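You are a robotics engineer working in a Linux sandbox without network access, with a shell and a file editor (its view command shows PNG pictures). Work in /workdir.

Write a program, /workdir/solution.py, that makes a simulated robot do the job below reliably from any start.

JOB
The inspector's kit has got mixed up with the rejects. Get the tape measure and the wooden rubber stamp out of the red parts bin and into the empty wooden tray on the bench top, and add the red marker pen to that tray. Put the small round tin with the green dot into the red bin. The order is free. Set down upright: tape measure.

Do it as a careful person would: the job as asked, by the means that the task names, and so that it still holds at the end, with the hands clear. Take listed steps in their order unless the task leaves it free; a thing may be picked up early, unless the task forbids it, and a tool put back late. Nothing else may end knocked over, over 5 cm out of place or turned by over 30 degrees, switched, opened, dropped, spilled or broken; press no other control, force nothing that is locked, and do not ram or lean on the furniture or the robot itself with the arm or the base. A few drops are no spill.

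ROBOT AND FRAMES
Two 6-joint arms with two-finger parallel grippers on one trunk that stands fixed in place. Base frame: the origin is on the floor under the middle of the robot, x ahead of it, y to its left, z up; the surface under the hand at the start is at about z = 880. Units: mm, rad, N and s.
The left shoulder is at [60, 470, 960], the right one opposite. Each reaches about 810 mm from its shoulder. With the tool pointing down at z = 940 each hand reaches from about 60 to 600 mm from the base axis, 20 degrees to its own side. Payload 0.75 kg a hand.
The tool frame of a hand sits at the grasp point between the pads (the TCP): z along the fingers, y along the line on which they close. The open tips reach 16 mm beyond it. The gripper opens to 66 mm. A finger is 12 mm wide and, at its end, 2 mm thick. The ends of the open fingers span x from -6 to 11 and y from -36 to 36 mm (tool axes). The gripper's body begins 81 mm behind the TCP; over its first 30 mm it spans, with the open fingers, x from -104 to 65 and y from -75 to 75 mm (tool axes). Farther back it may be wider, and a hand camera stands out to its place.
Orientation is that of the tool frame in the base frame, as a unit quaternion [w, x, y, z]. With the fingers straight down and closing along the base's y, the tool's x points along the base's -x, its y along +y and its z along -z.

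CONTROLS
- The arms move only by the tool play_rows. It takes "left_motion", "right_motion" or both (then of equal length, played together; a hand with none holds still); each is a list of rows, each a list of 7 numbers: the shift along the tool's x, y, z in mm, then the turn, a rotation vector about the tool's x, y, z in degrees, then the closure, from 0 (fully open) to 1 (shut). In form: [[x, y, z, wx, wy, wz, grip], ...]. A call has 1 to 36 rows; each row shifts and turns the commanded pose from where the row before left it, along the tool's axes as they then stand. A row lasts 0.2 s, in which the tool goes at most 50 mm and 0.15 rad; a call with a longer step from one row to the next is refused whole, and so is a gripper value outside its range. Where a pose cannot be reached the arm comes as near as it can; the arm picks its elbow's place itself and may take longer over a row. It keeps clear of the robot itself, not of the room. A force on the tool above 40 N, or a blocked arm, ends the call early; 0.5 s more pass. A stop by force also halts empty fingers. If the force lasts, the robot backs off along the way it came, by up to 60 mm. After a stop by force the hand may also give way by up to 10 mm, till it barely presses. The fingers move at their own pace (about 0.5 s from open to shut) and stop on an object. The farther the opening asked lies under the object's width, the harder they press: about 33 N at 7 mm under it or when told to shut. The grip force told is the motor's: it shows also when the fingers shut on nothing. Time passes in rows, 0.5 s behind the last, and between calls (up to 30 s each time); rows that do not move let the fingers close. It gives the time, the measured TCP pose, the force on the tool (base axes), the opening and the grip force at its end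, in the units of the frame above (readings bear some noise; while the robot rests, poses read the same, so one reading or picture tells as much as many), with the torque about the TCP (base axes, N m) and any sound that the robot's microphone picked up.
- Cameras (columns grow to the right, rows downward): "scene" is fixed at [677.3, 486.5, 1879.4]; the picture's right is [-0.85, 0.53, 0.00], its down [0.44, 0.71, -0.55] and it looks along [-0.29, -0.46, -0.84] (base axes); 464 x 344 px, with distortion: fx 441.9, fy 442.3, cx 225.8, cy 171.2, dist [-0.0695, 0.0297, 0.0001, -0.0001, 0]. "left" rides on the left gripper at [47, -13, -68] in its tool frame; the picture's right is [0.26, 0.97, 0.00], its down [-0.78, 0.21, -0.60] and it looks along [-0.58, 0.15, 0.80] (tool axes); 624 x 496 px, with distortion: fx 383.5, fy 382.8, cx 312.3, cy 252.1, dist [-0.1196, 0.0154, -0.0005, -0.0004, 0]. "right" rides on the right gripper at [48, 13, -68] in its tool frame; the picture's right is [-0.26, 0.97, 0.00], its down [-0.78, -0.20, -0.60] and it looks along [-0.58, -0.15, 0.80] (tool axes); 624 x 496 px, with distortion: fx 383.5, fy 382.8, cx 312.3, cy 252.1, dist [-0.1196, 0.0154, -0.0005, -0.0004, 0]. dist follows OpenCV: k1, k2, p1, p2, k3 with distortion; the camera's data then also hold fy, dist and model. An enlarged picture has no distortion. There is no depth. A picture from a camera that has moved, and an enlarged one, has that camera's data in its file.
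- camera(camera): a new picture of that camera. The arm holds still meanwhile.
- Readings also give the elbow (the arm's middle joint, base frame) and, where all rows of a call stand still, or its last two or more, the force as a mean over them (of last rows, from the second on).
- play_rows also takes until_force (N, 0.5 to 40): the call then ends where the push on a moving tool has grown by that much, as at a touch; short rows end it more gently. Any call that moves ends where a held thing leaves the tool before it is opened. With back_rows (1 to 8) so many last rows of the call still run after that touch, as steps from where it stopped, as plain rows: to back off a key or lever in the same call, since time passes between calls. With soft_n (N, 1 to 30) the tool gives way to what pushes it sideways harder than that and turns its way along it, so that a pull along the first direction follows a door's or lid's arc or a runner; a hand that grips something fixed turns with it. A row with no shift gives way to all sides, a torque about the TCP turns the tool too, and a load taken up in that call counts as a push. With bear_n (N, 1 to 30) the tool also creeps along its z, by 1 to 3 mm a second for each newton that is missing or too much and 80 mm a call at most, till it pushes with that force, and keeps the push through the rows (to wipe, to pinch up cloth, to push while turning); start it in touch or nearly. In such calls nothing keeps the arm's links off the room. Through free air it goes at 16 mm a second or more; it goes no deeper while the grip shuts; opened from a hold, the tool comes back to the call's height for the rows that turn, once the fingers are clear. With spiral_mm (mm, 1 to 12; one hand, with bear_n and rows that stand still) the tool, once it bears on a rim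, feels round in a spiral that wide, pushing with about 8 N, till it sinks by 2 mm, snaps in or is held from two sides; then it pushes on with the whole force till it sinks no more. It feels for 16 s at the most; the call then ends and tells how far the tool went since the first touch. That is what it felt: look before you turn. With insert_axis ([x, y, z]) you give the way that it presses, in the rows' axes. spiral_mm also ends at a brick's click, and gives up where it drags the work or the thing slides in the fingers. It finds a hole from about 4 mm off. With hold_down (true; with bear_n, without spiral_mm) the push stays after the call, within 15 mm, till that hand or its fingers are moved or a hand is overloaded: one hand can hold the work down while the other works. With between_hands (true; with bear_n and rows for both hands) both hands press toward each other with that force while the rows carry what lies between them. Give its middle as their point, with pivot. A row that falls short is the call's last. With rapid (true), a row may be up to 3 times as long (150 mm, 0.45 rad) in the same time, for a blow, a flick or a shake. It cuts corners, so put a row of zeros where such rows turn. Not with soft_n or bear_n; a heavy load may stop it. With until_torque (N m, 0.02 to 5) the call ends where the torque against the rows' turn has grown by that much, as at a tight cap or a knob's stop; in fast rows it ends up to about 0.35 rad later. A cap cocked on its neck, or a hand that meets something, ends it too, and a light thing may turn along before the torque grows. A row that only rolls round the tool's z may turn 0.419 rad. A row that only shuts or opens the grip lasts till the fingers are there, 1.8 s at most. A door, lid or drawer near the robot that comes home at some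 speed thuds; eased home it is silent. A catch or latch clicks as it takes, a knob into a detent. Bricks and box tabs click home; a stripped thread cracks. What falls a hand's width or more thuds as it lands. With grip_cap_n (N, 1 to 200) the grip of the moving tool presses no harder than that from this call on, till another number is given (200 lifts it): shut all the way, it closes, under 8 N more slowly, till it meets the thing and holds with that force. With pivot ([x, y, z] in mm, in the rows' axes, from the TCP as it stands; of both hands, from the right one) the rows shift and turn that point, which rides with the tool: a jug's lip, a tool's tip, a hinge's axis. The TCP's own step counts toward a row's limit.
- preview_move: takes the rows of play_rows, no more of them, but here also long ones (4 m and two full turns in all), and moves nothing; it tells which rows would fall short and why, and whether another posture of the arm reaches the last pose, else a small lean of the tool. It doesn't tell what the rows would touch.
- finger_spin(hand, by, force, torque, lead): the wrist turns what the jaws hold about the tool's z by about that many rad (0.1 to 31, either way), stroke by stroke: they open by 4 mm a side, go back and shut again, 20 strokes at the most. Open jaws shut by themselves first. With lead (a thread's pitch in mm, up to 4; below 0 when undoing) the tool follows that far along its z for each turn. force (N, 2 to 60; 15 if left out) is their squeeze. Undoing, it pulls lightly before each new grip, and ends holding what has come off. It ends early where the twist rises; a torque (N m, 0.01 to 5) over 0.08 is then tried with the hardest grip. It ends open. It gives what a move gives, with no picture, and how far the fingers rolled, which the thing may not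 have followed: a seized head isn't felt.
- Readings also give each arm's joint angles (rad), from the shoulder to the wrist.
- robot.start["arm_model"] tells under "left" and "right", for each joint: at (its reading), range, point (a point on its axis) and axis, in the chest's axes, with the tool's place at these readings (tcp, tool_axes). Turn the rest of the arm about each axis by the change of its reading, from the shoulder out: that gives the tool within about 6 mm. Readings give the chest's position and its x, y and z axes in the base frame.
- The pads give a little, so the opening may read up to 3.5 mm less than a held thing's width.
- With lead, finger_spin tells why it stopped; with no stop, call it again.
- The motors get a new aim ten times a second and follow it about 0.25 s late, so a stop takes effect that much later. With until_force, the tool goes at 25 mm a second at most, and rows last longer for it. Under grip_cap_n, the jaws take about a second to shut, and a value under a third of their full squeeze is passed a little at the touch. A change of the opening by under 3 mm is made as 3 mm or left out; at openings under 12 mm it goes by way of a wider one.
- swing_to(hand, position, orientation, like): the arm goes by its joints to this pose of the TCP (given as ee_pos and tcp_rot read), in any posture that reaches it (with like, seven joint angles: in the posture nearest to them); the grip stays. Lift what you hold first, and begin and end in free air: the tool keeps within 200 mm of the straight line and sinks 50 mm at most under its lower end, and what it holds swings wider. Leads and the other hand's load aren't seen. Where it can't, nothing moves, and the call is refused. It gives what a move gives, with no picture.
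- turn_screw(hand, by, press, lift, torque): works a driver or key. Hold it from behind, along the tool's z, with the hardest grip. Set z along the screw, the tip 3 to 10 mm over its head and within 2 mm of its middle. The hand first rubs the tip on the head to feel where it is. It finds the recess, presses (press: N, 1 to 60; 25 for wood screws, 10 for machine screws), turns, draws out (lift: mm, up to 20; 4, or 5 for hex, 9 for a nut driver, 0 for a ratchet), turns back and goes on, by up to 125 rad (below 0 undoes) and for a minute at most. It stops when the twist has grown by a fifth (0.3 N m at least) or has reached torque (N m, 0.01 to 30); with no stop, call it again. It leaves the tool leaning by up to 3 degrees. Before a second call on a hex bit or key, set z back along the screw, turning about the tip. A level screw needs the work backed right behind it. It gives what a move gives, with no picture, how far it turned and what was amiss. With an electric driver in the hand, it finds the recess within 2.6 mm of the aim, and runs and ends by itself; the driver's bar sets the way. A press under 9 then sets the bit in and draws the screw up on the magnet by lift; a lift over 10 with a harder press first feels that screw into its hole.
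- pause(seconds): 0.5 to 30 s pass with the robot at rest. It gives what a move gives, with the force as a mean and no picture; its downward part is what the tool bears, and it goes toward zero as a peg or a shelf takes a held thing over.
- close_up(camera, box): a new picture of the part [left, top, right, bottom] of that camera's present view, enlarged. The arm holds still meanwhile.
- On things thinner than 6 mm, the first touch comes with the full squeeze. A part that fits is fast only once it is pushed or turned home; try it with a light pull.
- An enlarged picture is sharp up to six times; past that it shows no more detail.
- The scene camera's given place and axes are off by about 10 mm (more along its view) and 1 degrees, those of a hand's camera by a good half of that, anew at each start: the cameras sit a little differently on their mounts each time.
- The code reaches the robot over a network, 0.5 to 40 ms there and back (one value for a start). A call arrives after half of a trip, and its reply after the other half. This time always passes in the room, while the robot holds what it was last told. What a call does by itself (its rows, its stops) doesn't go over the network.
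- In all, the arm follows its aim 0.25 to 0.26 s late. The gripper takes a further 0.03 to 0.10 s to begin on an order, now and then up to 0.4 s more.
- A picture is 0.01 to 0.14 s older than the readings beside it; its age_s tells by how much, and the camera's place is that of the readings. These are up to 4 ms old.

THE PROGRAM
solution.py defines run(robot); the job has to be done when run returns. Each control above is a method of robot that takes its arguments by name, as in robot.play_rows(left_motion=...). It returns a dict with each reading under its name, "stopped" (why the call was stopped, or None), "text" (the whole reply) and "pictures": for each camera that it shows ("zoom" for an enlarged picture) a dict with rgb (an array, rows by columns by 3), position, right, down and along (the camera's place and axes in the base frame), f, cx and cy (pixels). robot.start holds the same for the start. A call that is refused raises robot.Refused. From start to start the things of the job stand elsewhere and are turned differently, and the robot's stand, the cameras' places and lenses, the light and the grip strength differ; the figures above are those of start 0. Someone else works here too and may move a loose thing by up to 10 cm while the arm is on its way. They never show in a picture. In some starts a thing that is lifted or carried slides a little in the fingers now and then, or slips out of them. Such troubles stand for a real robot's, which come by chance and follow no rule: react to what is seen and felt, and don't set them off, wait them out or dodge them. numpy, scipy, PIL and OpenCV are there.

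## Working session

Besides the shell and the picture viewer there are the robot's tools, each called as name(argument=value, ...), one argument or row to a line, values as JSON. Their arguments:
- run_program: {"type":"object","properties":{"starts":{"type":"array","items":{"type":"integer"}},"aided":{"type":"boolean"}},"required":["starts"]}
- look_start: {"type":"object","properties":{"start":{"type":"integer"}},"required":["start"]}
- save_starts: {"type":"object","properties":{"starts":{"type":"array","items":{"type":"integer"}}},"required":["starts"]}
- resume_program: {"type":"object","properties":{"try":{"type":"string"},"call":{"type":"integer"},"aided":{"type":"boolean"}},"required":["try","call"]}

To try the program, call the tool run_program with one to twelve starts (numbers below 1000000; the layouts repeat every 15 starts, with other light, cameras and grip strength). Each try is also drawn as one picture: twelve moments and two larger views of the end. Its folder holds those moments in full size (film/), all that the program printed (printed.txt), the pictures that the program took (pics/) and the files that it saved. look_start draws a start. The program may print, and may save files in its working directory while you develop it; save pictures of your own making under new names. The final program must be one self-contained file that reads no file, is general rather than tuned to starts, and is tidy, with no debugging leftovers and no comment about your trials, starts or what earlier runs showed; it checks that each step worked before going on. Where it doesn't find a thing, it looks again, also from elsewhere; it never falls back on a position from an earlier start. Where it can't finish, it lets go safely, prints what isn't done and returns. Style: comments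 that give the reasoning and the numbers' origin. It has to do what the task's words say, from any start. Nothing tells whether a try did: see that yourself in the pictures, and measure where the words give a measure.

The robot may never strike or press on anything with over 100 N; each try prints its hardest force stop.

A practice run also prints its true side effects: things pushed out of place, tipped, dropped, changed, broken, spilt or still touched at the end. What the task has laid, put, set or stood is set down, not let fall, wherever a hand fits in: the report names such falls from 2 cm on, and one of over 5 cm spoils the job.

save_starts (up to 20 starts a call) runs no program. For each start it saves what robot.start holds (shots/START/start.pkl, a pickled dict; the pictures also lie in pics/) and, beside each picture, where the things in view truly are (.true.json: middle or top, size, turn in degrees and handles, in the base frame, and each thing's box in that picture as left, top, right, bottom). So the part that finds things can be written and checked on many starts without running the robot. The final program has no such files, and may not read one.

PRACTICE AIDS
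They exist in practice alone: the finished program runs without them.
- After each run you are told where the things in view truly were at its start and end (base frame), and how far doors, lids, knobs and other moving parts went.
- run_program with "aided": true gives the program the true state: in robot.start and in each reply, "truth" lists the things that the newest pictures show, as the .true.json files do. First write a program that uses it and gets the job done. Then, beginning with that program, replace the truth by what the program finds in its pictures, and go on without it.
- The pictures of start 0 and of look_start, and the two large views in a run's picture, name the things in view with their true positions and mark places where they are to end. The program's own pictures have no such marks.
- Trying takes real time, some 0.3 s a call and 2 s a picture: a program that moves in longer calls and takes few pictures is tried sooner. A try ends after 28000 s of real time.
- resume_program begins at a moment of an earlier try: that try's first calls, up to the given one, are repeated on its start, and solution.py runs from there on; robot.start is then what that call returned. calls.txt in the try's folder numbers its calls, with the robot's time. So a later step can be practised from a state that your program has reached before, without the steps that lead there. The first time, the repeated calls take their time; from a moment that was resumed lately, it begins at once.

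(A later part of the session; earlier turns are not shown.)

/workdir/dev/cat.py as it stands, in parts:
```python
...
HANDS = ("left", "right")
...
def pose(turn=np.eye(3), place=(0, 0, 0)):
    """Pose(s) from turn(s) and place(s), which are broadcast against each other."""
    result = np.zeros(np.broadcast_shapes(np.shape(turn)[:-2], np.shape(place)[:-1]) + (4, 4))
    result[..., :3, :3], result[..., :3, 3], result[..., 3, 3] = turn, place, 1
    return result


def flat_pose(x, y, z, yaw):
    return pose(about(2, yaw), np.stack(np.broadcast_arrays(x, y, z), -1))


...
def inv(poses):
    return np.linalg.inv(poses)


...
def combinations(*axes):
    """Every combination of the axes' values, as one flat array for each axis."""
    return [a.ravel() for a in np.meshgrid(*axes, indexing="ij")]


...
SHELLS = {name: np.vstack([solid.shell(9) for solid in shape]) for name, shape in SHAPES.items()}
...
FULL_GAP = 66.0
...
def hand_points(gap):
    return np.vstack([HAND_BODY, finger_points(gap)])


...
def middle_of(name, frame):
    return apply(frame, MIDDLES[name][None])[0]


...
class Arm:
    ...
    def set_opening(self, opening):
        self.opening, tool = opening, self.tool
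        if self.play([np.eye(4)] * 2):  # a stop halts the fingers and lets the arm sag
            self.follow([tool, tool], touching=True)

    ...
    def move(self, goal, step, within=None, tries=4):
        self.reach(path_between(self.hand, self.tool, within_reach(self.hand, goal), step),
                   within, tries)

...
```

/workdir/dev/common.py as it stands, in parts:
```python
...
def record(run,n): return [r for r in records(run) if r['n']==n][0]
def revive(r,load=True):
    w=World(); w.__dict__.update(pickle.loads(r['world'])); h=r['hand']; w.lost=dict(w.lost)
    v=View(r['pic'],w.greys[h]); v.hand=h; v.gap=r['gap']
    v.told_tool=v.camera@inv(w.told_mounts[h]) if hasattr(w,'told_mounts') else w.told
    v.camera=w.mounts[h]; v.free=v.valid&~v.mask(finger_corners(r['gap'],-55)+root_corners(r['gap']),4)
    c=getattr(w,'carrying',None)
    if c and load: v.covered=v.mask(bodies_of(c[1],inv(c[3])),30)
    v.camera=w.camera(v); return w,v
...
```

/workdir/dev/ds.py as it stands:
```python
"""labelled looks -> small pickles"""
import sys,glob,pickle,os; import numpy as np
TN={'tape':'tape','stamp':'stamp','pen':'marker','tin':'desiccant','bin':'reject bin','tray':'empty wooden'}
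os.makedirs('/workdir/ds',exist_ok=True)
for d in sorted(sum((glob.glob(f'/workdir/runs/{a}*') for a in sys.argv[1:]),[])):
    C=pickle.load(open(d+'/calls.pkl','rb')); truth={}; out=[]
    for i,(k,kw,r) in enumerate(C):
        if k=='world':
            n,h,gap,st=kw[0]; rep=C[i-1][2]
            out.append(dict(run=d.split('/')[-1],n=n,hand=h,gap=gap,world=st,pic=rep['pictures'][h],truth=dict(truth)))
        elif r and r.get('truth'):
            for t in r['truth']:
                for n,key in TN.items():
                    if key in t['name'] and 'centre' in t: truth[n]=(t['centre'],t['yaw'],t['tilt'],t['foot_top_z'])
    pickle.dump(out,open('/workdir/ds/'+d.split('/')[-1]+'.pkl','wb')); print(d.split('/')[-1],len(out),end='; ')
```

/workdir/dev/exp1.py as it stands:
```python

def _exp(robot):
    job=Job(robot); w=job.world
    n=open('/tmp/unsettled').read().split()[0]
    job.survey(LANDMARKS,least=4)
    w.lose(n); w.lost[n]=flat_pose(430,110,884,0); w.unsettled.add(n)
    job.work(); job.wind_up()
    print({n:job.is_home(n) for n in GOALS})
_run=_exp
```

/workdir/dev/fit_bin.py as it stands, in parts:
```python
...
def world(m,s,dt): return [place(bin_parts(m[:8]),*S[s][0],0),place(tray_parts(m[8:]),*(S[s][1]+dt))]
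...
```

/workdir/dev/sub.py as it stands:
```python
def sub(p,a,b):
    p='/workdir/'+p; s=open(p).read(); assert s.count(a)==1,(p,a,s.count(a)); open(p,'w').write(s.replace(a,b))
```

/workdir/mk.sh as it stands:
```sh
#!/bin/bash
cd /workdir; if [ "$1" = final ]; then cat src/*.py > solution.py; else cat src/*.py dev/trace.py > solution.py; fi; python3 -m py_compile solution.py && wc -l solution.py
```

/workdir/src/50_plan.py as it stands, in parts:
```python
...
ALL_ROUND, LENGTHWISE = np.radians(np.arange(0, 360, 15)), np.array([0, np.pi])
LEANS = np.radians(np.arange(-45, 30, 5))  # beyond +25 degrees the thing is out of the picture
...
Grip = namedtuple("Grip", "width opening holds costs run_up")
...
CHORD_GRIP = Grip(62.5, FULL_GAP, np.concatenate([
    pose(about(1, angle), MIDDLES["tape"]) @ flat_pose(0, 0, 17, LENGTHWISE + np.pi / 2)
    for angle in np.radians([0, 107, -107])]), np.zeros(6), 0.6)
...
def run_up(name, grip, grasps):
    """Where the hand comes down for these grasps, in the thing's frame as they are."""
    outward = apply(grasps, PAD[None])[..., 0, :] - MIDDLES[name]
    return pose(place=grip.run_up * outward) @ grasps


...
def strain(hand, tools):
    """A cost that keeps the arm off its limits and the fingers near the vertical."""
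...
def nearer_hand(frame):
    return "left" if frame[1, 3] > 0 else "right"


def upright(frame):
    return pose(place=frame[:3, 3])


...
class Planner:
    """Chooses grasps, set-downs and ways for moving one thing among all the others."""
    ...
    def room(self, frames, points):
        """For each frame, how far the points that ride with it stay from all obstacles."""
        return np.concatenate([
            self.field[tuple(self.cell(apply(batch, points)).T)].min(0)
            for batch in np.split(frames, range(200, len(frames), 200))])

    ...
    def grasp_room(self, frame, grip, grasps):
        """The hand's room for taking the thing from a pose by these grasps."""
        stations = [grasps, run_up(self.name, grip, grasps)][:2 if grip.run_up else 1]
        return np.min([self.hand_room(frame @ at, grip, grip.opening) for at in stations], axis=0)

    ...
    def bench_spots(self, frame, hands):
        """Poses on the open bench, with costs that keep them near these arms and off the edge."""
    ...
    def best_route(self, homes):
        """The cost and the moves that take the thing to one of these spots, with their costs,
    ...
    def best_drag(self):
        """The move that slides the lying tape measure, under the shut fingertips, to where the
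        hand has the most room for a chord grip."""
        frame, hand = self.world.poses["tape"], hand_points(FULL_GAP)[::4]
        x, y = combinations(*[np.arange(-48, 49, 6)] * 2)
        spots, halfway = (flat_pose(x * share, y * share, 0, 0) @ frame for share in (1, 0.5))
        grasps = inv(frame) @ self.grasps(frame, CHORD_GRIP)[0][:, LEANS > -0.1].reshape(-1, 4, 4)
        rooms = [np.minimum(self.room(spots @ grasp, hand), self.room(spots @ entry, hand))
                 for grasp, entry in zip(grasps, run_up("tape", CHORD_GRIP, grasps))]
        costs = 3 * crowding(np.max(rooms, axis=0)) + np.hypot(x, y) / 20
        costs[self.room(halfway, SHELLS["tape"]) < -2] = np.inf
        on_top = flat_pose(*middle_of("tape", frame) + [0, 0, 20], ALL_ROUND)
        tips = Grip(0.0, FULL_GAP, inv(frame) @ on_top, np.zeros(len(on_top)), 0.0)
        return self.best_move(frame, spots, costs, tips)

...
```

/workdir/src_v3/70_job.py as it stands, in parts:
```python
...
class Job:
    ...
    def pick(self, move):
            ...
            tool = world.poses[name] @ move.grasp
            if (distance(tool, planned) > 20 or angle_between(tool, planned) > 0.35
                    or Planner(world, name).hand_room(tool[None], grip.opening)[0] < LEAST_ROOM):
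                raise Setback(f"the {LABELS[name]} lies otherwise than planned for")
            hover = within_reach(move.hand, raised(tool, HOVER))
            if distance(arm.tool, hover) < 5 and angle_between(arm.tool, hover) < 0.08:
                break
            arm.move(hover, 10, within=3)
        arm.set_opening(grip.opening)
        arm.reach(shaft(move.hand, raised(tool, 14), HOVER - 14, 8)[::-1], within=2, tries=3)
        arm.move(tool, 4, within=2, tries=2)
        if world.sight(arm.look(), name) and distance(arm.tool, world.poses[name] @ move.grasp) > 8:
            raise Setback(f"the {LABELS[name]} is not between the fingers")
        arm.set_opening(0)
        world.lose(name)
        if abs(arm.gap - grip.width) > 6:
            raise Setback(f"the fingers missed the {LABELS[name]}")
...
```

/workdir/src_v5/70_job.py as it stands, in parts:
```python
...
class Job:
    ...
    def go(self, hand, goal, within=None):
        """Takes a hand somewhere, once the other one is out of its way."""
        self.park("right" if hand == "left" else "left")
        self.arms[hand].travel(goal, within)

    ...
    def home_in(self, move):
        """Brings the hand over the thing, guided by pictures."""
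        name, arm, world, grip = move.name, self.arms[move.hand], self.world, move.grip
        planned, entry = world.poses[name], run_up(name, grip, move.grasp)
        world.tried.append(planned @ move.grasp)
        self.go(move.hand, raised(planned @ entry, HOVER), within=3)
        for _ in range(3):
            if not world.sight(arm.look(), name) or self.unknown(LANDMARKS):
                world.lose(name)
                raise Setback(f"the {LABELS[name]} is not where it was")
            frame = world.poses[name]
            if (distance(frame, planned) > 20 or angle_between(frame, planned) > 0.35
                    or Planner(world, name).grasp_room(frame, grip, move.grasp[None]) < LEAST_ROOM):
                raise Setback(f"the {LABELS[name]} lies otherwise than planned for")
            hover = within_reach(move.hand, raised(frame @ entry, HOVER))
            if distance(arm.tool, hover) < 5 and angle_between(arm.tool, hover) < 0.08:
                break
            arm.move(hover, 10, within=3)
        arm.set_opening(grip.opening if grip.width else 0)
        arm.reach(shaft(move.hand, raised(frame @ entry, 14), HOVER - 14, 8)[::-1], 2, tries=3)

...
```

```bash
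cd /workdir && cut -c1-190 runs/031_start221/trace.txt | grep -v "move " | tail -50; cat runs/027_start221/printed.txt | head
```

```text
[14]    sight stamp [ 305.4 -196.   928. ] 53 tilt 0 q1.30 s1.00 
[14]    missing tin
[19] look left [ 349.9  128.8 1133.6] yaw0 lean-0 side0 gap 65.9 n=1 med=0.00 bin [417.1  69.9] -0 tray [ 347.9 -191.2] 56
[19]    sight tin [416.5 104.  891. ] 0 tilt 180 q-0.00 s1.00 FOUND q1.61
[22] look left [ 321.7  431.4 1147.2] yaw-75 lean1 side-1 gap 65.9 n=1 med=0.00 bin [417.1  69.9] -0 tray [ 347.9 -191.4] 56
[22]    sight stamp [ 306.4 -195.3  928. ] 62 tilt 0 q0.95 s0.56 
[24] look right [ 320.  -450.4 1150.5] yaw75 lean0 side0 gap 65.7 n=1 med=0.00 bin [417.2  70. ] -0 tray [ 347.8 -190.9] 56
[24]    sight pen [ 373.3 -196.5  898. ] -125 tilt 0 q2.54 s1.00 
[24]    sight tape [ 360.1 -128.9  922.5] -122 tilt 0 q2.15 s0.99 
[24]    sight stamp [ 305.8 -197.8  928. ] 60 tilt 0 q1.14 s1.00 
[27] look left [ 336.3   90.8 1137.1] yaw-0 lean2 side-3 gap 65.9 n=1 med=0.00 bin [417.3  70.2] -0 tray [ 347.8 -191.1] 56
[27]    sight tape [ 359.7 -133.2  922.5] -124 tilt 0 q2.00 s0.52 
[27]    sight tin [416.7 104.3 891. ] 0 tilt 180 q1.43 s1.00 FOUND q1.42
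[27] === PICK tin left cost 6 z8 spot [387.3 102.2 898. ]
[33] look left [418.5 104.6 956. ] yaw90 lean20 side0 gap 65.9 n=1 med=0.00 bin [419.7  69. ] -0 tray [ 348.8 -192.2] 55
[33]    sight tin [419.3 102.6 891. ] -0 tilt 180 q1.52 s1.00 FOUND q1.49
[34] opening left 66.0 -> 65.9 0.1
[39] look left [419.7 102.  902.1] yaw90 lean20 side-0 gap 65.9 n=1 med=0.00 bin [419.7  69. ] -0 tray [ 348.8 -192.2] 55
[39]    sight tin [419.3 104.6 891. ] -0 tilt 180 q0.71 s1.00 
[40]    TRUTH tin [419.0, 104.0, 891.0] 51.0 180 884.0
[40] opening left 0 -> 49.6 30.4
[41]    TRUTH tin [418.0, 104.0, 912.0] 51.0 179 905.0 | held-model [-0.  1. -0.] tilt 180 gap 49.6
[41] === PUT left
[42]    TRUTH tin [419.0, 104.0, 1040.0] 51.0 167 1027.0 | held-model [-1.  2. -1.] tilt 167 gap 49.6
[43]    TRUTH tin [391.0, 102.0, 1047.0] 51.0 171 1036.0 | held-model [-1.  3. -1.] tilt 171 gap 49.6
[44]    TRUTH tin [388.0, 105.0, 917.0] 51.0 179 910.0 | held-model [-0.  1. -0.] tilt 179 gap 49.6
[45]    TRUTH tin [390.0, 102.0, 924.0] 51.0 180 917.0 | held-model [-0.  1.  0.] tilt 180 gap 49.6
[46] look left [390.1 100.7 935.1] yaw90 lean20 side-0 gap 49.6 n=1 med=0.00 bin [419.7  69. ] -0 tray [ 348.8 -192.2] 55
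[47]    TRUTH tin [390.0, 102.0, 908.0] 51.0 179 900.0 | held-model [-0.  2.  0.] tilt 179 gap 49.6
[48]    TRUTH tin [390.0, 102.0, 905.0] 51.0 179 898.0 | held-model [-1.  2. -0.] tilt 179 gap 49.6
[49]    TRUTH tin [390.0, 102.0, 901.0] 51.0 179 893.0 | held-model [-1.  2.  0.] tilt 179 gap 49.6
[50]    TRUTH tin [390.0, 102.0, 897.0] 51.0 179 889.0 | held-model [-1.  2.  0.] tilt 179 gap 49.6
[51]    TRUTH tin [390.0, 102.0, 892.0] 51.0 179 885.0 | held-model [-0.  1.  0.] tilt 179 gap 49.6
[52]    TRUTH tin [390.0, 102.0, 891.0] 51.0 180 884.0 | held-model [-1.  2. -0.] tilt 179 gap 49.6
[54] touch left err [ 0.9 -0.6  0.1] 0.8deg
[55]    TRUTH tin [385.0, 103.0, 891.0] 51.0 180 884.0
[55]    TRUTH bin [414.0, 71.0, 942.0] -90.0 0 880.0
[55] opening left 66.0 -> 65.2 0.0
[57] opening left 66.0 -> 65.7 0.0
[58] look left [393.2 101.1 971.2] yaw90 lean19 side-1 gap 65.7 n=1 med=0.00 bin [417.2  69.4] -0 tray [ 347.9 -192.2] 55
[58]    sight tin [385.3 101.5 891. ] -0 tilt 180 q1.51 s1.00 
[61] look left [ 336.3   90.7 1138.5] yaw-0 lean2 side-3 gap 65.7 n=1 med=0.00 bin [417.2  70. ] -0 tray [ 347.8 -192.5] 55
[61]    sight tape [ 364.  -130.6  922.5] -120 tilt 0 q1.77 s0.63 
[61]    sight tin [382.3 101.6 891. ] -0 tilt 180 q1.61 s1.00 
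[66] look right [ 267.7 -212.2 1136.5] yaw-0 lean-0 side0 gap 65.7 n=1 med=0.00 bin [417.2  70.1] -0 tray [ 348.2 -192.7] 55
[66]    sight pen [ 371.7 -198.4  898. ] -125 tilt 0 q2.49 s0.99 
[66]    sight tape [ 356.3 -138.7  922.5] -133 tilt 0 q2.02 s0.86 
[66]    sight stamp [ 306.1 -197.9  928. ] 56 tilt 0 q1.23 s1.00 
[66] === END
[68] end 89 s
staged drop ['tin', 'across', 170]
the tin slipped out of the fingers
Not done: the marker pen was not seen in its place in the tray.
Not done: the rubber stamp was not seen in its place in the tray.
Not done: the tape measure was not seen in its place in the tray.
Not done: the tin was not seen in its place in the bin.
```

```bash
cd /workdir && echo tape > /tmp/unsettled; grep -n "STAGED" -B3 -A4 runs/027_start227/trace.txt | cut -c1-170
```

```text
86-[54]    TRUTH tape [342.0, 155.0, 900.0] -106.0 90 884.0 | held-model [ -31.  -60. -184.] tilt 0 gap 43.5
87-[54]    TRUTH stamp [463.0, 121.0, 923.0] -90.0 0 884.0
88-[54]    TRUTH bin [416.0, 122.0, 942.0] -90.0 0 880.0
89:[55] STAGED DROP ['tape', 'across', 40]
90-[55] SETBACK reach the tape measure slipped out of the fingers
91-[56] opening left 16.0 -> 15.9 0.1
92-[57] move left [ 373.6  212.3 1160.4] yaw-91 lean-5 side-0 err [0.2 3.2 1.6] 0.3deg calls 1 gap 15.9 F [-18.  16. -19.]
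93-[58] opening left 66.0 -> 65.6 0.1
```

resume_program(
  try="027_start227",
  call=55,
  aided=true,
)

```text
start 227: the program ran to its end; ended at 366 s after 110 calls; force stops 0; side effects: tape measure tipped; tape measure was dropped, not set down; picture: runs/032_start227/film.png
truly, at the start (base frame, mm): tape measure middle [380.0, 120.0, 917.0], turned -90.0 degrees; wooden tray top [395.0, -69.0, 884.0], turned 76.0 degrees; rubber stamp middle [465.0, 120.0, 923.0], turned -90.0 degrees; marker pen middle [305.0, -327.0, 889.0], turned -4.0 degrees; green-dot desiccant tin middle [329.0, 369.0, 887.0], turned -78.0 degrees; reject bin top [420.0, 120.0, 884.0], turned -90.0 degrees; reject bin middle [420.0, 120.0, 942.0], turned -90.0 degrees; brass cartridge middle [592.0, -510.0, 893.0], turned 3.0 degrees; empty wooden tray middle [395.0, -69.0, 893.0], turned 76.0 degrees; brass cartridge middle [614.0, -510.0, 893.0], turned 3.0 degrees; right bench drawer middle [399.0, -400.0, 752.0], slid to 0.0 (shut 0.0, open 360.0); brass cartridge middle [635.0, -510.0, 893.0], turned 3.0 degrees; brass cartridge middle [592.0, -250.0, 897.0], turned 3.0 degrees; brass cartridge middle [657.0, -510.0, 893.0], turned 3.0 degrees
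truly, at the end (base frame, mm): tape measure middle [340.0, 155.0, 900.0], turned -106.0 degrees; wooden tray top [395.0, -68.0, 884.0], turned 76.0 degrees; rubber stamp middle [346.0, -23.0, 928.0], turned 169.0 degrees; marker pen middle [386.0, -89.0, 898.0], turned -13.0 degrees; green-dot desiccant tin middle [432.0, 105.0, 891.0], turned -37.0 degrees; reject bin top [412.0, 122.0, 884.0], turned -90.0 degrees; bench scale tare button middle [561.0, 420.0, 944.0], slid to -0.0 (shut 0.0, open 2.0); brass cartridge middle [592.0, -510.0, 893.0], turned 3.0 degrees; brass cartridge middle [614.0, -510.0, 893.0], turned 3.0 degrees; reject bin middle [412.0, 122.0, 942.0], turned -90.0 degrees; left bench drawer middle [399.0, 500.0, 752.0], slid to 0.0 (shut 0.0, open 360.0); brass cartridge middle [635.0, -510.0, 893.0], turned 3.0 degrees; right bench drawer middle [399.0, -400.0, 752.0], slid to 0.0 (shut 0.0, open 360.0); brass cartridge middle [592.0, -250.0, 897.0], turned 3.0 degrees; brass cartridge middle [657.0, -510.0, 893.0], turned 3.0 degrees; metal frame middle [700.0, -250.0, 1045.0], turned -90.0 degrees
truly, parts that move: right bench drawer slides from 0 (shut) to 360 (open) mm: 0 at the start, 0 to 0 on the way, 0 at the end; left bench drawer slides from 0 (shut) to 360 (open) mm: 0 at the start, 0 to 0 on the way, 0 at the end; bench scale tare button slides from 0 (shut) to 2 (open) mm: -0 at the start, -0 to -0 on the way, -0 at the end
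{'pen': True, 'tape': np.False_, 'stamp': True, 'tin': True}
```

```bash
cd /workdir && cut -c1-190 runs/032_start227/trace.txt | grep -v "move \|held-model" | head -90
```

```text
[1]    TRUTH tape [342.0, 155.0, 900.0] -106.0 90 884.0
[1]    TRUTH stamp [463.0, 121.0, 923.0] -90.0 0 884.0
[1]    TRUTH pen [386.0, -89.0, 898.0] -13.0 0 889.0
[1]    TRUTH tin [329.0, 369.0, 887.0] -78.0 0 880.0
[1]    TRUTH bin [416.0, 122.0, 942.0] -90.0 0 880.0
[1]    TRUTH tray [395.0, -69.0, 893.0] 76.0 0 880.0
[4] landmarks bin [430.3 123.1] 3
[4] landmarks bin [430.3 123.1] 3
[4] look left [ 319.8  425.8 1150.1] yaw-75 lean3 side-3 gap 65.9 n=1 med=0.00 bin [430.3 123.1] 3 NO tray
[6] landmarks bin [418.3 120.3] 1 tray [398.1 -68.9] 167
[6] look right [ 318.2 -450.9 1150.9] yaw74 lean1 side0 gap 65.6 n=1 med=0.00 bin [418.3 120.3] 1 tray [398.1 -68.9] 167
[6]    sight pen [388.6 -87.8 898. ] -13 tilt 0 q2.38 s1.00 FOUND q2.40
[6]    missing tape
[6]    missing stamp
[6]    missing tin
[10] look left [ 343.9  142.9 1135.2] yaw-1 lean-0 side0 gap 65.9 n=1 med=0.00 bin [413.9 122.5] 0 tray [393.4 -67.6] 167
[10]    sight pen [383.2 -86.4 898. ] -13 tilt 0 q2.62 s0.76 
[10]    sight tape [347.  154.  917.5] -111 tilt 0 q1.89 s1.00 FOUND q1.90
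[10]    sight stamp [461.5 123.  923. ] 92 tilt 0 q1.34 s1.00 FOUND q1.34
[10]    sight tin [326. 373. 887.] 0 tilt 0 q1.96 s1.00 FOUND q1.96
[16] look right [ 317.   -94.3 1136.1] yaw-0 lean-0 side-1 gap 65.6 n=1 med=0.00 bin [410.4 120.7] -0 tray [389.6 -70. ] 166
[16]    sight pen [381.4 -89.  898. ] -14 tilt 0 q2.42 s1.00 
[22] look left [ 350.5  128.9 1132.9] yaw-0 lean-0 side0 gap 65.9 n=1 med=0.00 bin [410.9 120.6] -0 tray [389.8 -70.2] 166
[22]    sight pen [379.1 -89.2 898. ] -14 tilt 0 q2.62 s0.66 
[22]    sight stamp [458.5 120.3 923. ] 91 tilt 0 q1.34 s1.00 
[22]    sight tin [324. 371. 887.] 0 tilt 0 q1.99 s1.00 
[22]    sight tape [335.5 154.3 901.5] -106 tilt 90 q1.86 s1.00 FOUND q2.30
[25] look left [ 320.7  433.8 1149.1] yaw-74 lean1 side-1 gap 65.9 n=1 med=0.00 bin [410.7 120.6] -0 tray [389.8 -70.3] 166
[25]    sight tin [325.  368.5 887. ] 0 tilt 0 q1.67 s1.00 
[27] look right [ 319.5 -448.8 1152.3] yaw75 lean0 side-1 gap 65.6 n=1 med=0.00 bin [410.8 120.6] -0 tray [389.9 -70. ] 166
[27]    sight pen [381.2 -89.  898. ] -14 tilt 0 q2.38 s1.00 
[31] look left [ 331.9  139.4 1134.4] yaw-0 lean0 side-0 gap 65.9 n=1 med=0.00 bin [411.  120.6] -0 tray [389.9 -70.1] 166
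[31]    sight pen [379.7 -89.  898. ] -14 tilt 0 q2.61 s0.81 
[31]    sight tape [335.6 154.2 901.5] -106 tilt 90 q2.34 s0.97 FOUND q2.36
[31]    sight stamp [458.7 120.4 923. ] 89 tilt 0 q1.42 s1.00 
[31]    sight tin [323.5 370.5 887. ] 0 tilt 0 q1.99 s1.00 
[31] === PICK stamp left cost 3 z46 spot [345.1 -26.2 889. ]
[34] look left [453.  119.9 993.2] yaw-166 lean-10 side0 gap 65.9 n=1 med=0.00 bin [411.3 120.1] -0 tray [390.1 -70.5] 166
[34]    sight stamp [456.9 119.8 923. ] 88 tilt 0 q1.38 s1.00 
[35] opening left 50.0 -> 49.7 0.0
[39] look left [451.3 118.  939.5] yaw-167 lean-10 side0 gap 49.7 n=1 med=0.00 bin [411.3 120.1] -0 tray [390.1 -70.5] 166
[39]    sight stamp [455.9 119.8 923. ] 90 tilt 0 q0.99 s0.96 
[40]    TRUTH stamp [462.0, 121.0, 923.0] -90.0 0 884.0
[40] opening left 0 -> 23.8 28.3
[41] === PUT left
[46] look left [347.1 -20.8 992.1] yaw91 lean-9 side0 gap 23.8 n=1 med=0.00 bin [411.8 120.6] -0 tray [389.8 -70.1] 166
[57]    TRUTH tray [395.0, -68.0, 893.0] 76.0 0 880.0
[57] touch left err [-2.4  1.8 -0.7] 0.7deg
[58]    TRUTH stamp [346.0, -23.0, 928.0] 169.0 0 889.0
[58] opening left 41.5 -> 41.9 0.1
[60] opening left 66.0 -> 65.9 0.0
[61] look left [ 339.9  -18.3 1011.9] yaw92 lean-10 side0 gap 65.9 n=1 med=0.00 bin [412.3 120.7] -0 tray [390.1 -70.2] 166
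[61]    sight stamp [342.3 -23.3 928. ] -9 tilt 0 q1.52 s1.00 
[65] look left [ 348.3   65.3 1136.8] yaw91 lean-9 side-6 gap 65.9 n=1 med=0.00 bin [412.  120.6] -0 tray [390.1 -70.1] 166
[65]    sight tape [338.5 154.1 901.5] -107 tilt 90 q2.16 s1.00 FOUND q2.19
[65]    sight tin [325.5 370.5 887. ] 0 tilt 0 q1.98 s1.00 
[67] look left [ 393.3  225.9 1137.1] yaw-90 lean1 side0 gap 65.9 n=1 med=0.00 bin [412.1 120.6] -0 tray [390.2 -70.1] 166
[67]    sight pen [380.1 -86.9 898. ] -15 tilt 0 q2.44 s0.66 
[67]    sight tape [337.7 156.2 901.5] -106 tilt 90 q2.30 s0.36 
[69] look left [ 287.9  166.3 1134. ] yaw-0 lean-0 side1 gap 65.9 n=1 med=0.00 bin [411.9 120.4] -0 tray [390.  -69.9] 166
[69]    sight pen [382.3 -88.8 898. ] -14 tilt 0 q2.36 s0.26 
[69]    sight tape [335.4 154.7 901.5] -108 tilt 90 q2.29 s0.85 FOUND q2.29
[69]    sight stamp [342.7 -24.9 928. ] -17 tilt 0 q1.07 s0.95 
[69]    sight tin [325.5 369.  887. ] 0 tilt 0 q1.98 s1.00 
[71] look left [ 346.3   65.5 1136.4] yaw90 lean-8 side-6 gap 65.9 n=1 med=0.00 bin [411.9 120.5] -0 tray [390. -70.] 166
[71]    sight tape [337.3 153.9 901.5] -108 tilt 90 q2.19 s0.99 FOUND q2.21
[71]    sight tin [325. 370. 887.] 0 tilt 0 q1.95 s1.00 
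[71] === PICK tin left cost 4 z7 spot [429.8 104.4 884. ]
[77] look left [323.7 369.  953.7] yaw-135 lean10 side0 gap 65.9 n=1 med=0.00 bin [412.  120.4] -0 tray [390. -70.] 166
[77]    sight tin [327.  370.5 887. ] 0 tilt 0 q0.80 s1.00 
[78] opening left 66.0 -> 65.9 0.0
[81] look left [326.2 367.7 898.5] yaw-135 lean10 side0 gap 65.9 n=1 med=0.00 bin [412.  120.4] -0 tray [390. -70.] 166
[81]    sight tin [325.5 367.5 887. ] 0 tilt 0 q1.84 s1.00 
[82]    TRUTH tin [327.0, 371.0, 887.0] -78.0 0 880.0
[82] opening left 0 -> 50.5 27.8
[83] === PUT left
[88] look left [430.6 101.8 938.4] yaw-90 lean10 side0 gap 50.2 n=1 med=0.00 bin [412.  120.4] -0 tray [390. -70.] 166
[95] touch left err [ 1.  -0.1 -0.9] 0.6deg
[96]    TRUTH tape [340.0, 155.0, 900.0] -106.0 90 884.0
[96]    TRUTH tin [432.0, 105.0, 891.0] -37.0 0 884.0
[96]    TRUTH bin [412.0, 122.0, 942.0] -90.0 0 880.0
[96] opening left 66.0 -> 65.6 0.1
[98] opening left 66.0 -> 65.9 0.0
[99] look left [432.5 104.5 962.6] yaw-90 lean10 side0 gap 65.9 n=1 med=0.00 bin [412.1 120.1] -0 tray [390.1 -70.1] 166
[99]    sight tin [428.5 104.1 891. ] 45 tilt 0 q1.71 s1.00 
[102] look left [ 332.8  138.1 1136.7] yaw-0 lean1 side-0 gap 65.9 n=1 med=0.00 bin [410.9 120.1] -0 tray [390.4 -70.2] 166
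[102]    sight pen [381.2 -88.4 898. ] -14 tilt 0 q2.57 s0.74 
[102]    sight tape [336.  153.8 901.5] -108 tilt 90 q2.20 s0.97 FOUND q2.26
[102]    sight stamp [343.1 -25.2 928. ] -14 tilt 0 q1.06 s0.77 
[102]    sight tin [428.8 104.  891. ] 45 tilt 0 q1.59 s1.00 
```

View /workdir/runs/032_start227/film.png

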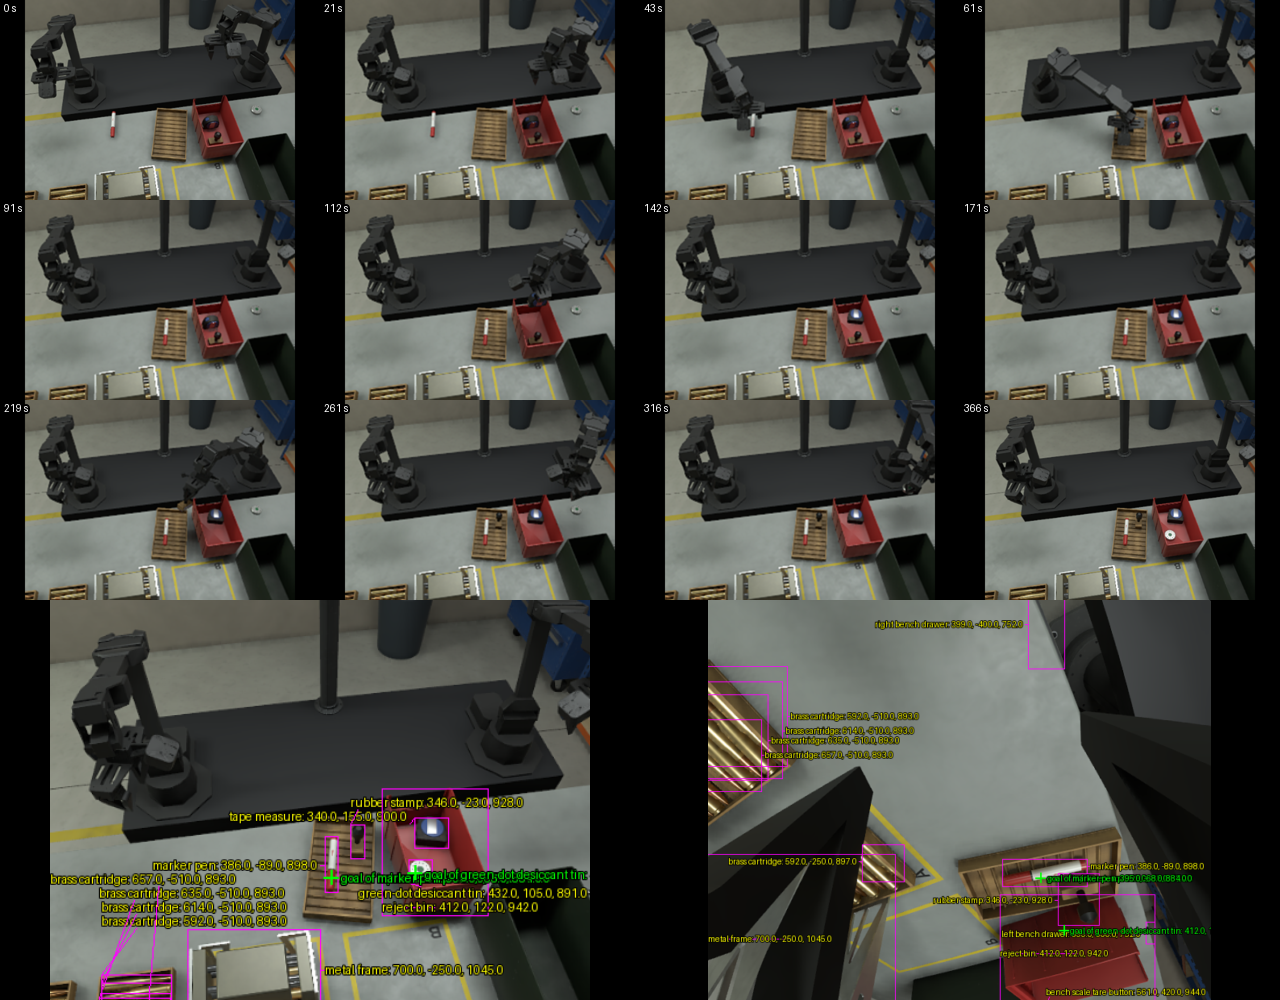

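```bash
cd /workdir/dev && OMP_NUM_THREADS=1 python3 ds.py 032 && cat t41.py && cat > t60.py <<'EOF'
from common import *
r=record('032_start227',71); w,v=revive(r)
f=w.poses['tape']; print(f, inv(w.poses['bin'])@pose(place=middle_of('tape',f)))
P=Planner(w,'tape')
print('route',P.best_route(P.bench_spots(upright(f),[nearer_hand(f)]))[0])
d=P.best_drag(); print('drag',d.cost)
hand=hand_points(FULL_GAP)[::4]
x, y = combinations(*[np.arange(-48, 49, 6)] * 2)
spots, halfway = (flat_pose(x * share, y * share, 0, 0) @ f for share in (1, 0.5))
grasps = inv(f) @ P.grasps(f, CHORD_GRIP)[0][:, LEANS > -0.1].reshape(-1, 4, 4)
rooms = [np.minimum(P.room(spots @ grasp, hand), P.room(spots @ entry, hand)) for grasp, entry in zip(grasps, run_up("tape", CHORD_GRIP, grasps))]
print(np.max(rooms,axis=0).reshape(17,17).round())
print(P.room(halfway, SHELLS["tape"]).reshape(17,17).round())
on_top = flat_pose(*middle_of("tape", f) + [0, 0, 20], ALL_ROUND)
tips = Grip(0.0, FULL_GAP, inv(f) @ on_top, np.zeros(len(on_top)), 0.0)
tools,c=P.grasps(f,tips)
for h in HANDS:
    s=strain(h,tools); R=P.grasp_room(f,tips,(inv(f)@tools).reshape(-1,4,4)).reshape(s.shape); print(h); print(np.where(s<np.inf,R,-99).round().astype(int))
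EOF
OMP_NUM_THREADS=1 python3 t60.py
```

```text
032_start227 22; from t8 import *
def lying(seed):
    rng=np.random.default_rng(seed); w=layout(seed%15); t0=time.time()
    m=next_move(w,['pen']); w.poses['pen']=m.spot
    for k in range(2):
        m=next_move(w,['tape','stamp'])
        if m.name!='stamp': break
        w.poses['stamp']=m.spot
        if w.container_of('stamp',m.spot): break
    p=Planner(w,'tape'); b=w.poses['bin'][:3,3]
    for _ in range(999):
        s=rng.choice([-1,1]); yaw=np.radians(-90+rng.normal(0,25))
        if WHERE=='bin':
            f=pose(about(2,yaw)@about(0,s*np.pi/2)); c=b+[-40,0,0]+f[:3,2]*rng.uniform(15,45)+[0,rng.normal(0,10),0]
        elif WHERE=='bench': f=pose(about(2,rng.uniform(0,7))@about(0,s*np.pi/2)); c=np.r_[b[0]+rng.uniform(-140,20),rng.uniform(-250,350),0]
        else: f=pose(about(2,rng.uniform(0,7))@about(0,s*np.pi/2)); c=w.poses['tray'][:3,3]+[*rng.uniform(-100,100,2),0]
        f[:3,3]=c-f[:3,:3]@MIDDLES['tape']; f=w.resting('tape',f)
        if p.room(f[None],SHELLS['tape'])[0]>0.5 and (w.container_of('tape',f) or 'bench')==WHERE: break
    w.poses['tape']=f; out=[f"{seed} rel{(middle_of('tape',f)-b)[:2].round()} top{np.degrees(np.arctan2(f[1,2],f[0,2])):.0f}"]
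    for k in range(8):
        todo=[n for n in ('tape','stamp') if w.container_of(n,w.poses[n])!='tray' or w.poses[n][2,2]<0.9]
        if not todo: break
        m=rescue_move(w) or next_move(w,todo)
        if m is None: out.append(f'NO PLAN {todo}'); break
        n,h=m.name,m.hand; a,b2=w.poses[n]@m.grasp,m.spot@m.grasp
        out.append(f"{n[0]}{h[0]} {'DRAG' if m.grip.width==0 else 'up' if m.spot[2,2]>.9 else 'ly'}>{(w.container_of(n,m.spot) or 'b')[0]} c{m.cost:.0f}"+(f' {m.spot[:2,3].round()}{np.degrees(yaw_of(m.spot)):.0f}' if VERB else '')+(f" {apply(m.grasp,PAD[None])[0,[0,2]].round()} l{-np.degrees(np.arcsin(a[2,0])):.0f}/{-np.degrees(np.arcsin(b2[2,0])):.0f}" if m.grip is CHORD_GRIP else ''))
        w.poses[n]=m.spot
    return ' | '.join(out)+f' {time.time()-t0:.0f}s'
WHERE=sys.argv[1]; VERB=len(sys.argv)>3
if __name__=='__main__':
    with Pool(2) as P:
        for l in P.imap(lying,eval(sys.argv[2])): print(l,flush=True)
[[ -0.32   0.    -0.95 367.1 ]
 [ -0.95  -0.     0.32 144.19]
 [  0.     1.     0.   901.5 ]
 [  0.     0.     0.     1.  ]] [[  1.    -0.     0.   -76.62]
 [  0.     1.     0.    34.14]
 [  0.     0.     1.    21.5 ]
 [  0.     0.     0.     1.  ]]
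route inf
drag inf
[[ 8.  7.  7.  7.  7.  7.  7. 10. 11. 13. 14. 15. 17. 18. 18. 18. 23.]
 [ 5.  5.  5.  6.  7.  7.  7.  7.  5.  7. 10. 12. 12. 14. 17. 18. 19.]
 [ 6.  5.  5.  5.  5.  6.  6.  7.  7.  6.  9. 10. 10. 10. 13. 14. 16.]
 [ 4.  3.  2.  2.  2.  2.  5.  5.  7.  7.  8. 10. 10. 10. 10. 10. 10.]
 [ 5.  5.  4.  4.  4.  4.  3.  2.  3.  4.  5.  7.  7.  7.  7.  8.  8.]
 [ 7.  5.  5.  3.  2.  3.  2.  3.  3.  5.  3.  6.  5.  4.  5.  5.  2.]
 [ 7.  7.  7.  7.  7.  5.  6.  5.  7.  7.  7.  7.  7.  7.  7.  5.  0.]
 [ 2.  2.  2.  2.  2.  2.  2.  2.  0. -0.  0.  1.  2.  2.  2.  2.  0.]
 [-2. -2. -2. -2. -2. -2. -2. -1. -1. -1. -1. -1. -1. -1. -1. -1. -1.]
 [-0. -1. -1. -1. -1. -1. -1. -1. -1. -1. -1.  0. -1. -1. -1. -1. -1.]
 [ 5.  2.  1. -0. -1. -1. -1. -1. -1. -1. -1. -0. -1. -1. -1. -1. -1.]
 [ 5.  3.  3.  2. -0. -1. -1. -1. -1. -1.  0. -0. -1. -1. -1. -1. -1.]
 [ 5.  3.  4.  2.  1.  1.  1.  1.  1.  1.  1.  1.  1.  1.  1.  1. -1.]
 [ 8.  8.  8.  7.  6.  5.  6.  5.  8.  8.  6.  6.  6.  6.  6.  3. -1.]
 [12. 12. 12.  7.  8.  5.  6.  5.  8.  9. 11. 11. 11. 11. 10.  3. -0.]
 [12. 12. 12.  7.  8.  5.  6.  5.  8.  9. 11. 13. 11. 13. 10.  3.  0.]
 [12. 12. 12.  7.  8.  5.  6.  5.  8.  9. 11. 13. 11. 13. 10.  3. -1.]]
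[[-2. -2. -2. -2. -2. -2. -2. -2. -2. -2. -2. -2. -2. -2. -2. -2. -2.]
 [-2. -2. -2. -2. -2. -2. -2. -2. -2. -2. -2. -2. -2. -2. -2. -2. -2.]
 [-2. -2. -2. -2. -2. -2. -2. -2. -2. -2. -2. -2. -2. -2. -2. -2. -2.]
 [-2. -2. -2. -2. -2. -2. -2. -2. -2. -2. -2. -2. -2. -2. -2. -2. -2.]
 [-2. -2. -2. -2. -2. -2. -2. -2. -2. -2. -2. -2. -2. -2. -2. -2. -2.]
 [-2. -2. -2. -2. -2. -2. -2. -2. -2. -2. -2. -2. -2. -2. -2. -2. -2.]
 [-2. -2. -2. -2. -2. -2. -2. -2. -2. -2. -2. -2. -2. -2. -2. -2. -2.]
 [-2. -2. -2. -2. -2. -2. -2. -2. -2. -2. -2. -2. -2. -2. -2. -2. -2.]
 [-2. -2. -2. -2. -2. -2. -2. -2. -2. -2. -2. -2. -2. -2. -2. -2. -2.]
 [-1. -1. -1. -1. -1. -1. -1. -1. -1. -1. -1. -1. -1. -1. -1. -1. -1.]
 [ 1.  1.  1.  1.  1.  1.  1.  1.  1. -0. -1. -1. -1. -1. -1. -1. -1.]
 [ 4.  4.  4.  4.  4.  4.  4.  4.  2. -0. -1. -1. -1. -1. -1. -1. -1.]
 [ 6.  6.  6.  6.  6.  6.  6.  5.  2. -0. -1. -1. -1. -1. -1. -1. -1.]
 [11. 11. 11. 11. 11. 10.  7.  5.  2. -0. -1. -1. -1. -1. -1. -1. -1.]
 [14. 14. 14. 14. 14. 10.  7.  5.  2. -0. -1. -1. -1. -1. -1. -1. -1.]
 [16. 16. 16. 16. 15. 10.  7.  5.  2. -0. -1. -1. -1. -1. -1. -1. -1.]
 [19. 19. 19. 17. 15. 10.  7.  5.  2. -0. -1. -1. -1. -1. -1. -1. -1.]]
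left
[[ -7  -1  -1  -1  -1  -1  -1  -1  -1  -1  -1  -1  -1  -1  -1]
 [ -5  -1  -1  -1  -1  -1  -1  -1  -1  -1  -1  -1  -1  -1  -1]
 [ -2  -1  -1  -1  -1  -1  -1  -1  -1  -1  -2  -2  -2  -2  -2]
 [ -1  -1  -1  -1  -1  -1  -1  -2  -2  -2  -2  -2  -2  -2  -2]
 [ -2  -2  -2  -2  -2  -2  -2  -2  -2  -2  -2  -2  -2  -2  -2]
 [ -2  -2  -2  -2  -2  -2  -2  -2  -2  -2  -2  -2  -2  -2  -2]
 [ -2  -2  -2  -2  -2  -2  -2  -2  -2  -2  -2  -2  -2  -2  -2]
 [ -2  -2  -2  -2  -2  -2  -2  -2  -2  -2  -2  -2  -2  -2  -2]
 [-99 -99  -2  -2  -2  -2  -2  -2  -2 -99 -99 -99 -99 -99 -99]
 [-99 -99 -99 -99 -99 -99 -99 -99 -99 -99 -99 -99 -99 -99 -99]
 [-99  -2  -2  -2  -2  -2  -2  -2  -2  -1  -1  -1  -1  -1  -1]
 [ -2  -2  -2  -2  -2  -2  -1  -1  -1  -1  -1  -1  -1  -1  -1]
 [ -2  -2  -2  -2  -2  -1  -1  -1  -1  -1  -1  -1  -1  -1  -1]
 [ -2  -2  -2  -2  -2  -1  -1  -1  -1  -1  -1  -1  -1  -1  -1]
 [ -2  -2  -2  -2  -2  -2  -2  -2  -2  -2  -2  -1  -1  -1  -1]
 [ -2  -2  -2  -2  -2  -2  -2  -2  -2  -2  -2  -2  -2  -1  -1]
 [ -2  -2  -2  -2  -2  -2  -2  -2  -2  -2  -2  -2  -2  -2  -2]
 [ -2  -2  -2  -2  -2  -2  -2  -2  -2  -2  -2  -2  -2  -2  -2]
 [ -4  -5  -2  -2  -2  -2  -2  -2  -2  -2  -2  -2  -2  -2  -2]
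 [-99  -2  -2  -2  -2  -2  -2  -2  -2  -2  -2  -2  -2  -2  -2]
 [-99  -2  -2  -2  -2  -2  -2  -2  -2  -2  -2  -2  -2  -2  -2]
 [-99 -99  -1  -1  -1  -1  -1  -2  -2  -2  -2  -2  -2  -2  -2]
 [-99  -1  -1  -1  -1  -1  -1  -1  -1  -1  -1  -1  -2  -2  -2]
 [ -1  -1  -1  -1  -1  -1  -1  -1  -1  -1  -1  -1  -1  -1  -2]]
right
[[-99 -99 -99 -99 -99 -99 -99 -99 -99 -99 -99 -99 -99 -99 -99]
 [-99 -99 -99 -99 -99 -99 -99 -99 -99 -99 -99 -99 -99 -99 -99]
 [-99 -99 -99 -99 -99 -99 -99 -99 -99 -99 -99 -99 -99 -99 -99]
 [-99 -99 -99 -99 -99 -99 -99 -99 -99 -99 -99 -99 -99 -99 -99]
 [-99 -99 -99 -99 -99 -99 -99 -99 -99 -99 -99 -99 -99 -99 -99]
 [-99 -99 -99 -99 -99 -99 -99 -99 -99 -99 -99 -99 -99 -99 -99]
 [-99 -99 -99 -99 -99 -99 -99 -99 -99 -99 -99 -99 -99 -99 -99]
 [-99 -99 -99 -99 -99 -99 -99 -99 -99 -99 -99 -99 -99 -99 -99]
 [-99 -99 -99 -99 -99 -99 -99 -99 -99 -99 -99 -99 -99 -99 -99]
 [-99 -99 -99 -99 -99 -99 -99 -99 -99 -99 -99 -99 -99 -99 -99]
 [-99 -99 -99 -99 -99 -99 -99 -99 -99 -99 -99 -99 -99 -99 -99]
 [-99 -99 -99 -99 -99 -99 -99 -99 -99 -99 -99 -99 -99 -99 -99]
 [-99 -99 -99 -99 -99 -99 -99 -99 -99 -99 -99 -99 -99 -99 -99]
 [-99 -99 -99 -99 -99 -99 -99 -99 -99 -99 -99 -99 -99 -99 -99]
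 [ -2  -2 -99 -99 -99 -99 -99 -99 -99 -99 -99 -99 -99 -99 -99]
 [ -2  -2  -2 -99 -99 -99 -99 -99 -99 -99 -99 -99 -99 -99 -99]
 [ -2 -99 -99 -99 -99 -99 -99 -99 -99 -99 -99 -99 -99 -99 -99]
 [ -2  -2  -2 -99 -99 -99 -99 -99 -99 -99 -99 -99 -99 -99 -99]
 [ -4  -5  -2 -99 -99 -99 -99 -99 -99 -99 -99 -99 -99 -99 -99]
 [ -2  -2 -99 -99 -99 -99 -99 -99 -99 -99 -99 -99 -99 -99 -99]
 [-99 -99 -99 -99 -99 -99 -99 -99 -99 -99 -99 -99 -99 -99 -99]
 [-99 -99 -99 -99 -99 -99 -99 -99 -99 -99 -99 -99 -99 -99 -99]
 [-99 -99 -99 -99 -99 -99 -99 -99 -99 -99 -99 -99 -99 -99 -99]
 [-99 -99 -99 -99 -99 -99 -99 -99 -99 -99 -99 -99 -99 -99 -99]]
```

```bash
cd /workdir && PYTHONPATH=dev python3 - <<'EOF'
from sub import sub
sub('src/50_plan.py', 'tips = Grip(0.0, FULL_GAP, inv(frame) @ on_top', 'tips = Grip(0.0, 0.0, inv(frame) @ on_top')
sub('src/70_job.py', '''        world.tried.append(planned @ move.grasp)
        self.go(''', '''        world.tried.append(planned @ move.grasp)
        if not grip.opening:  # for a drag; shut fingers fit into corners where open ones do not
            arm.set_opening(0)
        self.go(''')
sub('src/70_job.py', 'arm.set_opening(grip.opening if grip.width else 0)', 'arm.set_opening(grip.opening)')
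EOF
cd dev && sed -i '/^hand=/,$d' t60.py && echo 'print(d.hand, (d.spot-f)[:3,3] if d.hand else None); m=rescue_move(w); print(m and (m.cost,m.grip.width))' >> t60.py && OMP_NUM_THREADS=1 python3 t60.py && OMP_NUM_THREADS=1 timeout 500 python3 t41.py bin 'range(16)'
```

```text
[[ -0.32   0.    -0.95 367.1 ]
 [ -0.95  -0.     0.32 144.19]
 [  0.     1.     0.   901.5 ]
 [  0.     0.     0.     1.  ]] [[  1.    -0.     0.   -76.62]
 [  0.     1.     0.    34.14]
 [  0.     0.     1.    21.5 ]
 [  0.     0.     0.     1.  ]]
route inf
drag 19.339860630446317
left [ 36. -42.   0.]
(np.float64(19.339860630446317), 0.0)
0 rel[-56.   2.] top177 | tl DRAG>b c9 | tl ly>b c5 [16. 29.] l15/15 | tl up>b c8 [-0. 50.] l-20/70 | tl up>b c18 | tr up>t c7 | sl up>t c24 52s
1 rel[-22.  -6.] top21 | tl DRAG>b c5 | tl ly>b c4 [16. 29.] l10/10 | tl up>b c10 [-0. 51.] l-20/70 | sl up>t c5 | tl up>t c7 20s
2 rel[-14.  23.] top45 | tl ly>b c13 [16. 29.] l0/0 | tl up>b c6 [-0. 51.] l-25/65 | tl up>t c15 12s
3 rel[-57.  29.] top116 | tl DRAG>b c21 | tl ly>b c38 [ 0. 51.] l15/15 | tl up>b c6 [-0. 51.] l-25/65 | tl up>b c0 | tl up>t c14 | sl up>b c2 | sl up>t c15 34s
4 rel[-60.  11.] top139 | tl DRAG>b c39 | tl ly>b c37 [16. 29.] l5/5 | tl up>b c7 [-0. 51.] l-25/65 | tl up>t c6 | sl up>t c39 25s
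5 rel[-66.  21.] top147 | tl DRAG>b c16 | tl ly>b c26 [16. 29.] l5/5 | tl up>b c5 [ 0. 50.] l-30/60 | tl up>t c6 | sl up>t c7 15s
6 rel[-21.  17.] top44 | tl DRAG>b c28 | sl up>t c23 | tl ly>b c14 [16. 29.] l0/0 | tl up>b c7 [-0. 51.] l-25/65 | tl up>t c20 20s
7 rel[-12.  -1.] top-12 | tl DRAG>b c5 | tl ly>b c5 [-16.  29.] l15/15 | tl up>b c9 [-0. 50.] l-20/70 | sl up>t c2 | tl up>t c2 15s
8 rel[-61.  10.] top147 | tl DRAG>b c16 | tl ly>b c11 [16. 29.] l15/15 | tl up>b c8 [-0. 51.] l-25/65 | sl up>t c6 | tl up>t c17 26s
9 rel[-7. 10.] top6 | tl DRAG>b c9 | tl ly>b c5 [16. 29.] l10/10 | tl up>b c9 [-0. 50.] l-20/70 | tl up>t c4 | sl up>t c8 25s
10 rel[-59.  10.] top174 | tl DRAG>b c11 | tl ly>b c4 [16. 29.] l10/10 | tl up>b c7 [-0. 51.] l-25/65 | tl up>b c0 | tl up>t c14 | sl up>b c2 | sl up>t c21 34s
11 rel[-13.  13.] top34 | tl ly>b c25 [16. 29.] l0/0 | tl up>b c6 [-0. 51.] l-25/65 | tl up>b c19 | tr up>t c1 31s
12 rel[-59.  -2.] top-154 | tl DRAG>b c7 | tl ly>b c3 [-16.  29.] l15/15 | tl up>b c6 [-0. 51.] l-25/65 | tl up>b c0 | tl up>t c22 12s
13 rel[-23.   4.] top-9 | tl ly>b c37 [16. 29.] l5/5 | tl up>b c9 [-0. 50.] l-20/70 | tl up>t c7 | sl up>t c6 19s
14 rel[-71.   5.] top171 | tl DRAG>b c6 | tl ly>b c4 [16. 29.] l10/10 | tl up>b c6 [ 0. 51.] l-25/65 | tl up>b c17 | tr up>t c1 34s
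15 rel[-64. -18.] top-160 | tl DRAG>b c8 | tl ly>b c4 [-16.  29.] l10/10 | tl up>b c8 [-0. 51.] l-20/70 | tl up>b c18 | tr up>t c7 | sl up>t c24 48s
```

```bash
cd /workdir && ./mk.sh && cat dev/exp1.py >> solution.py; echo tape > /tmp/unsettled
```

```text
1845 solution.py
```

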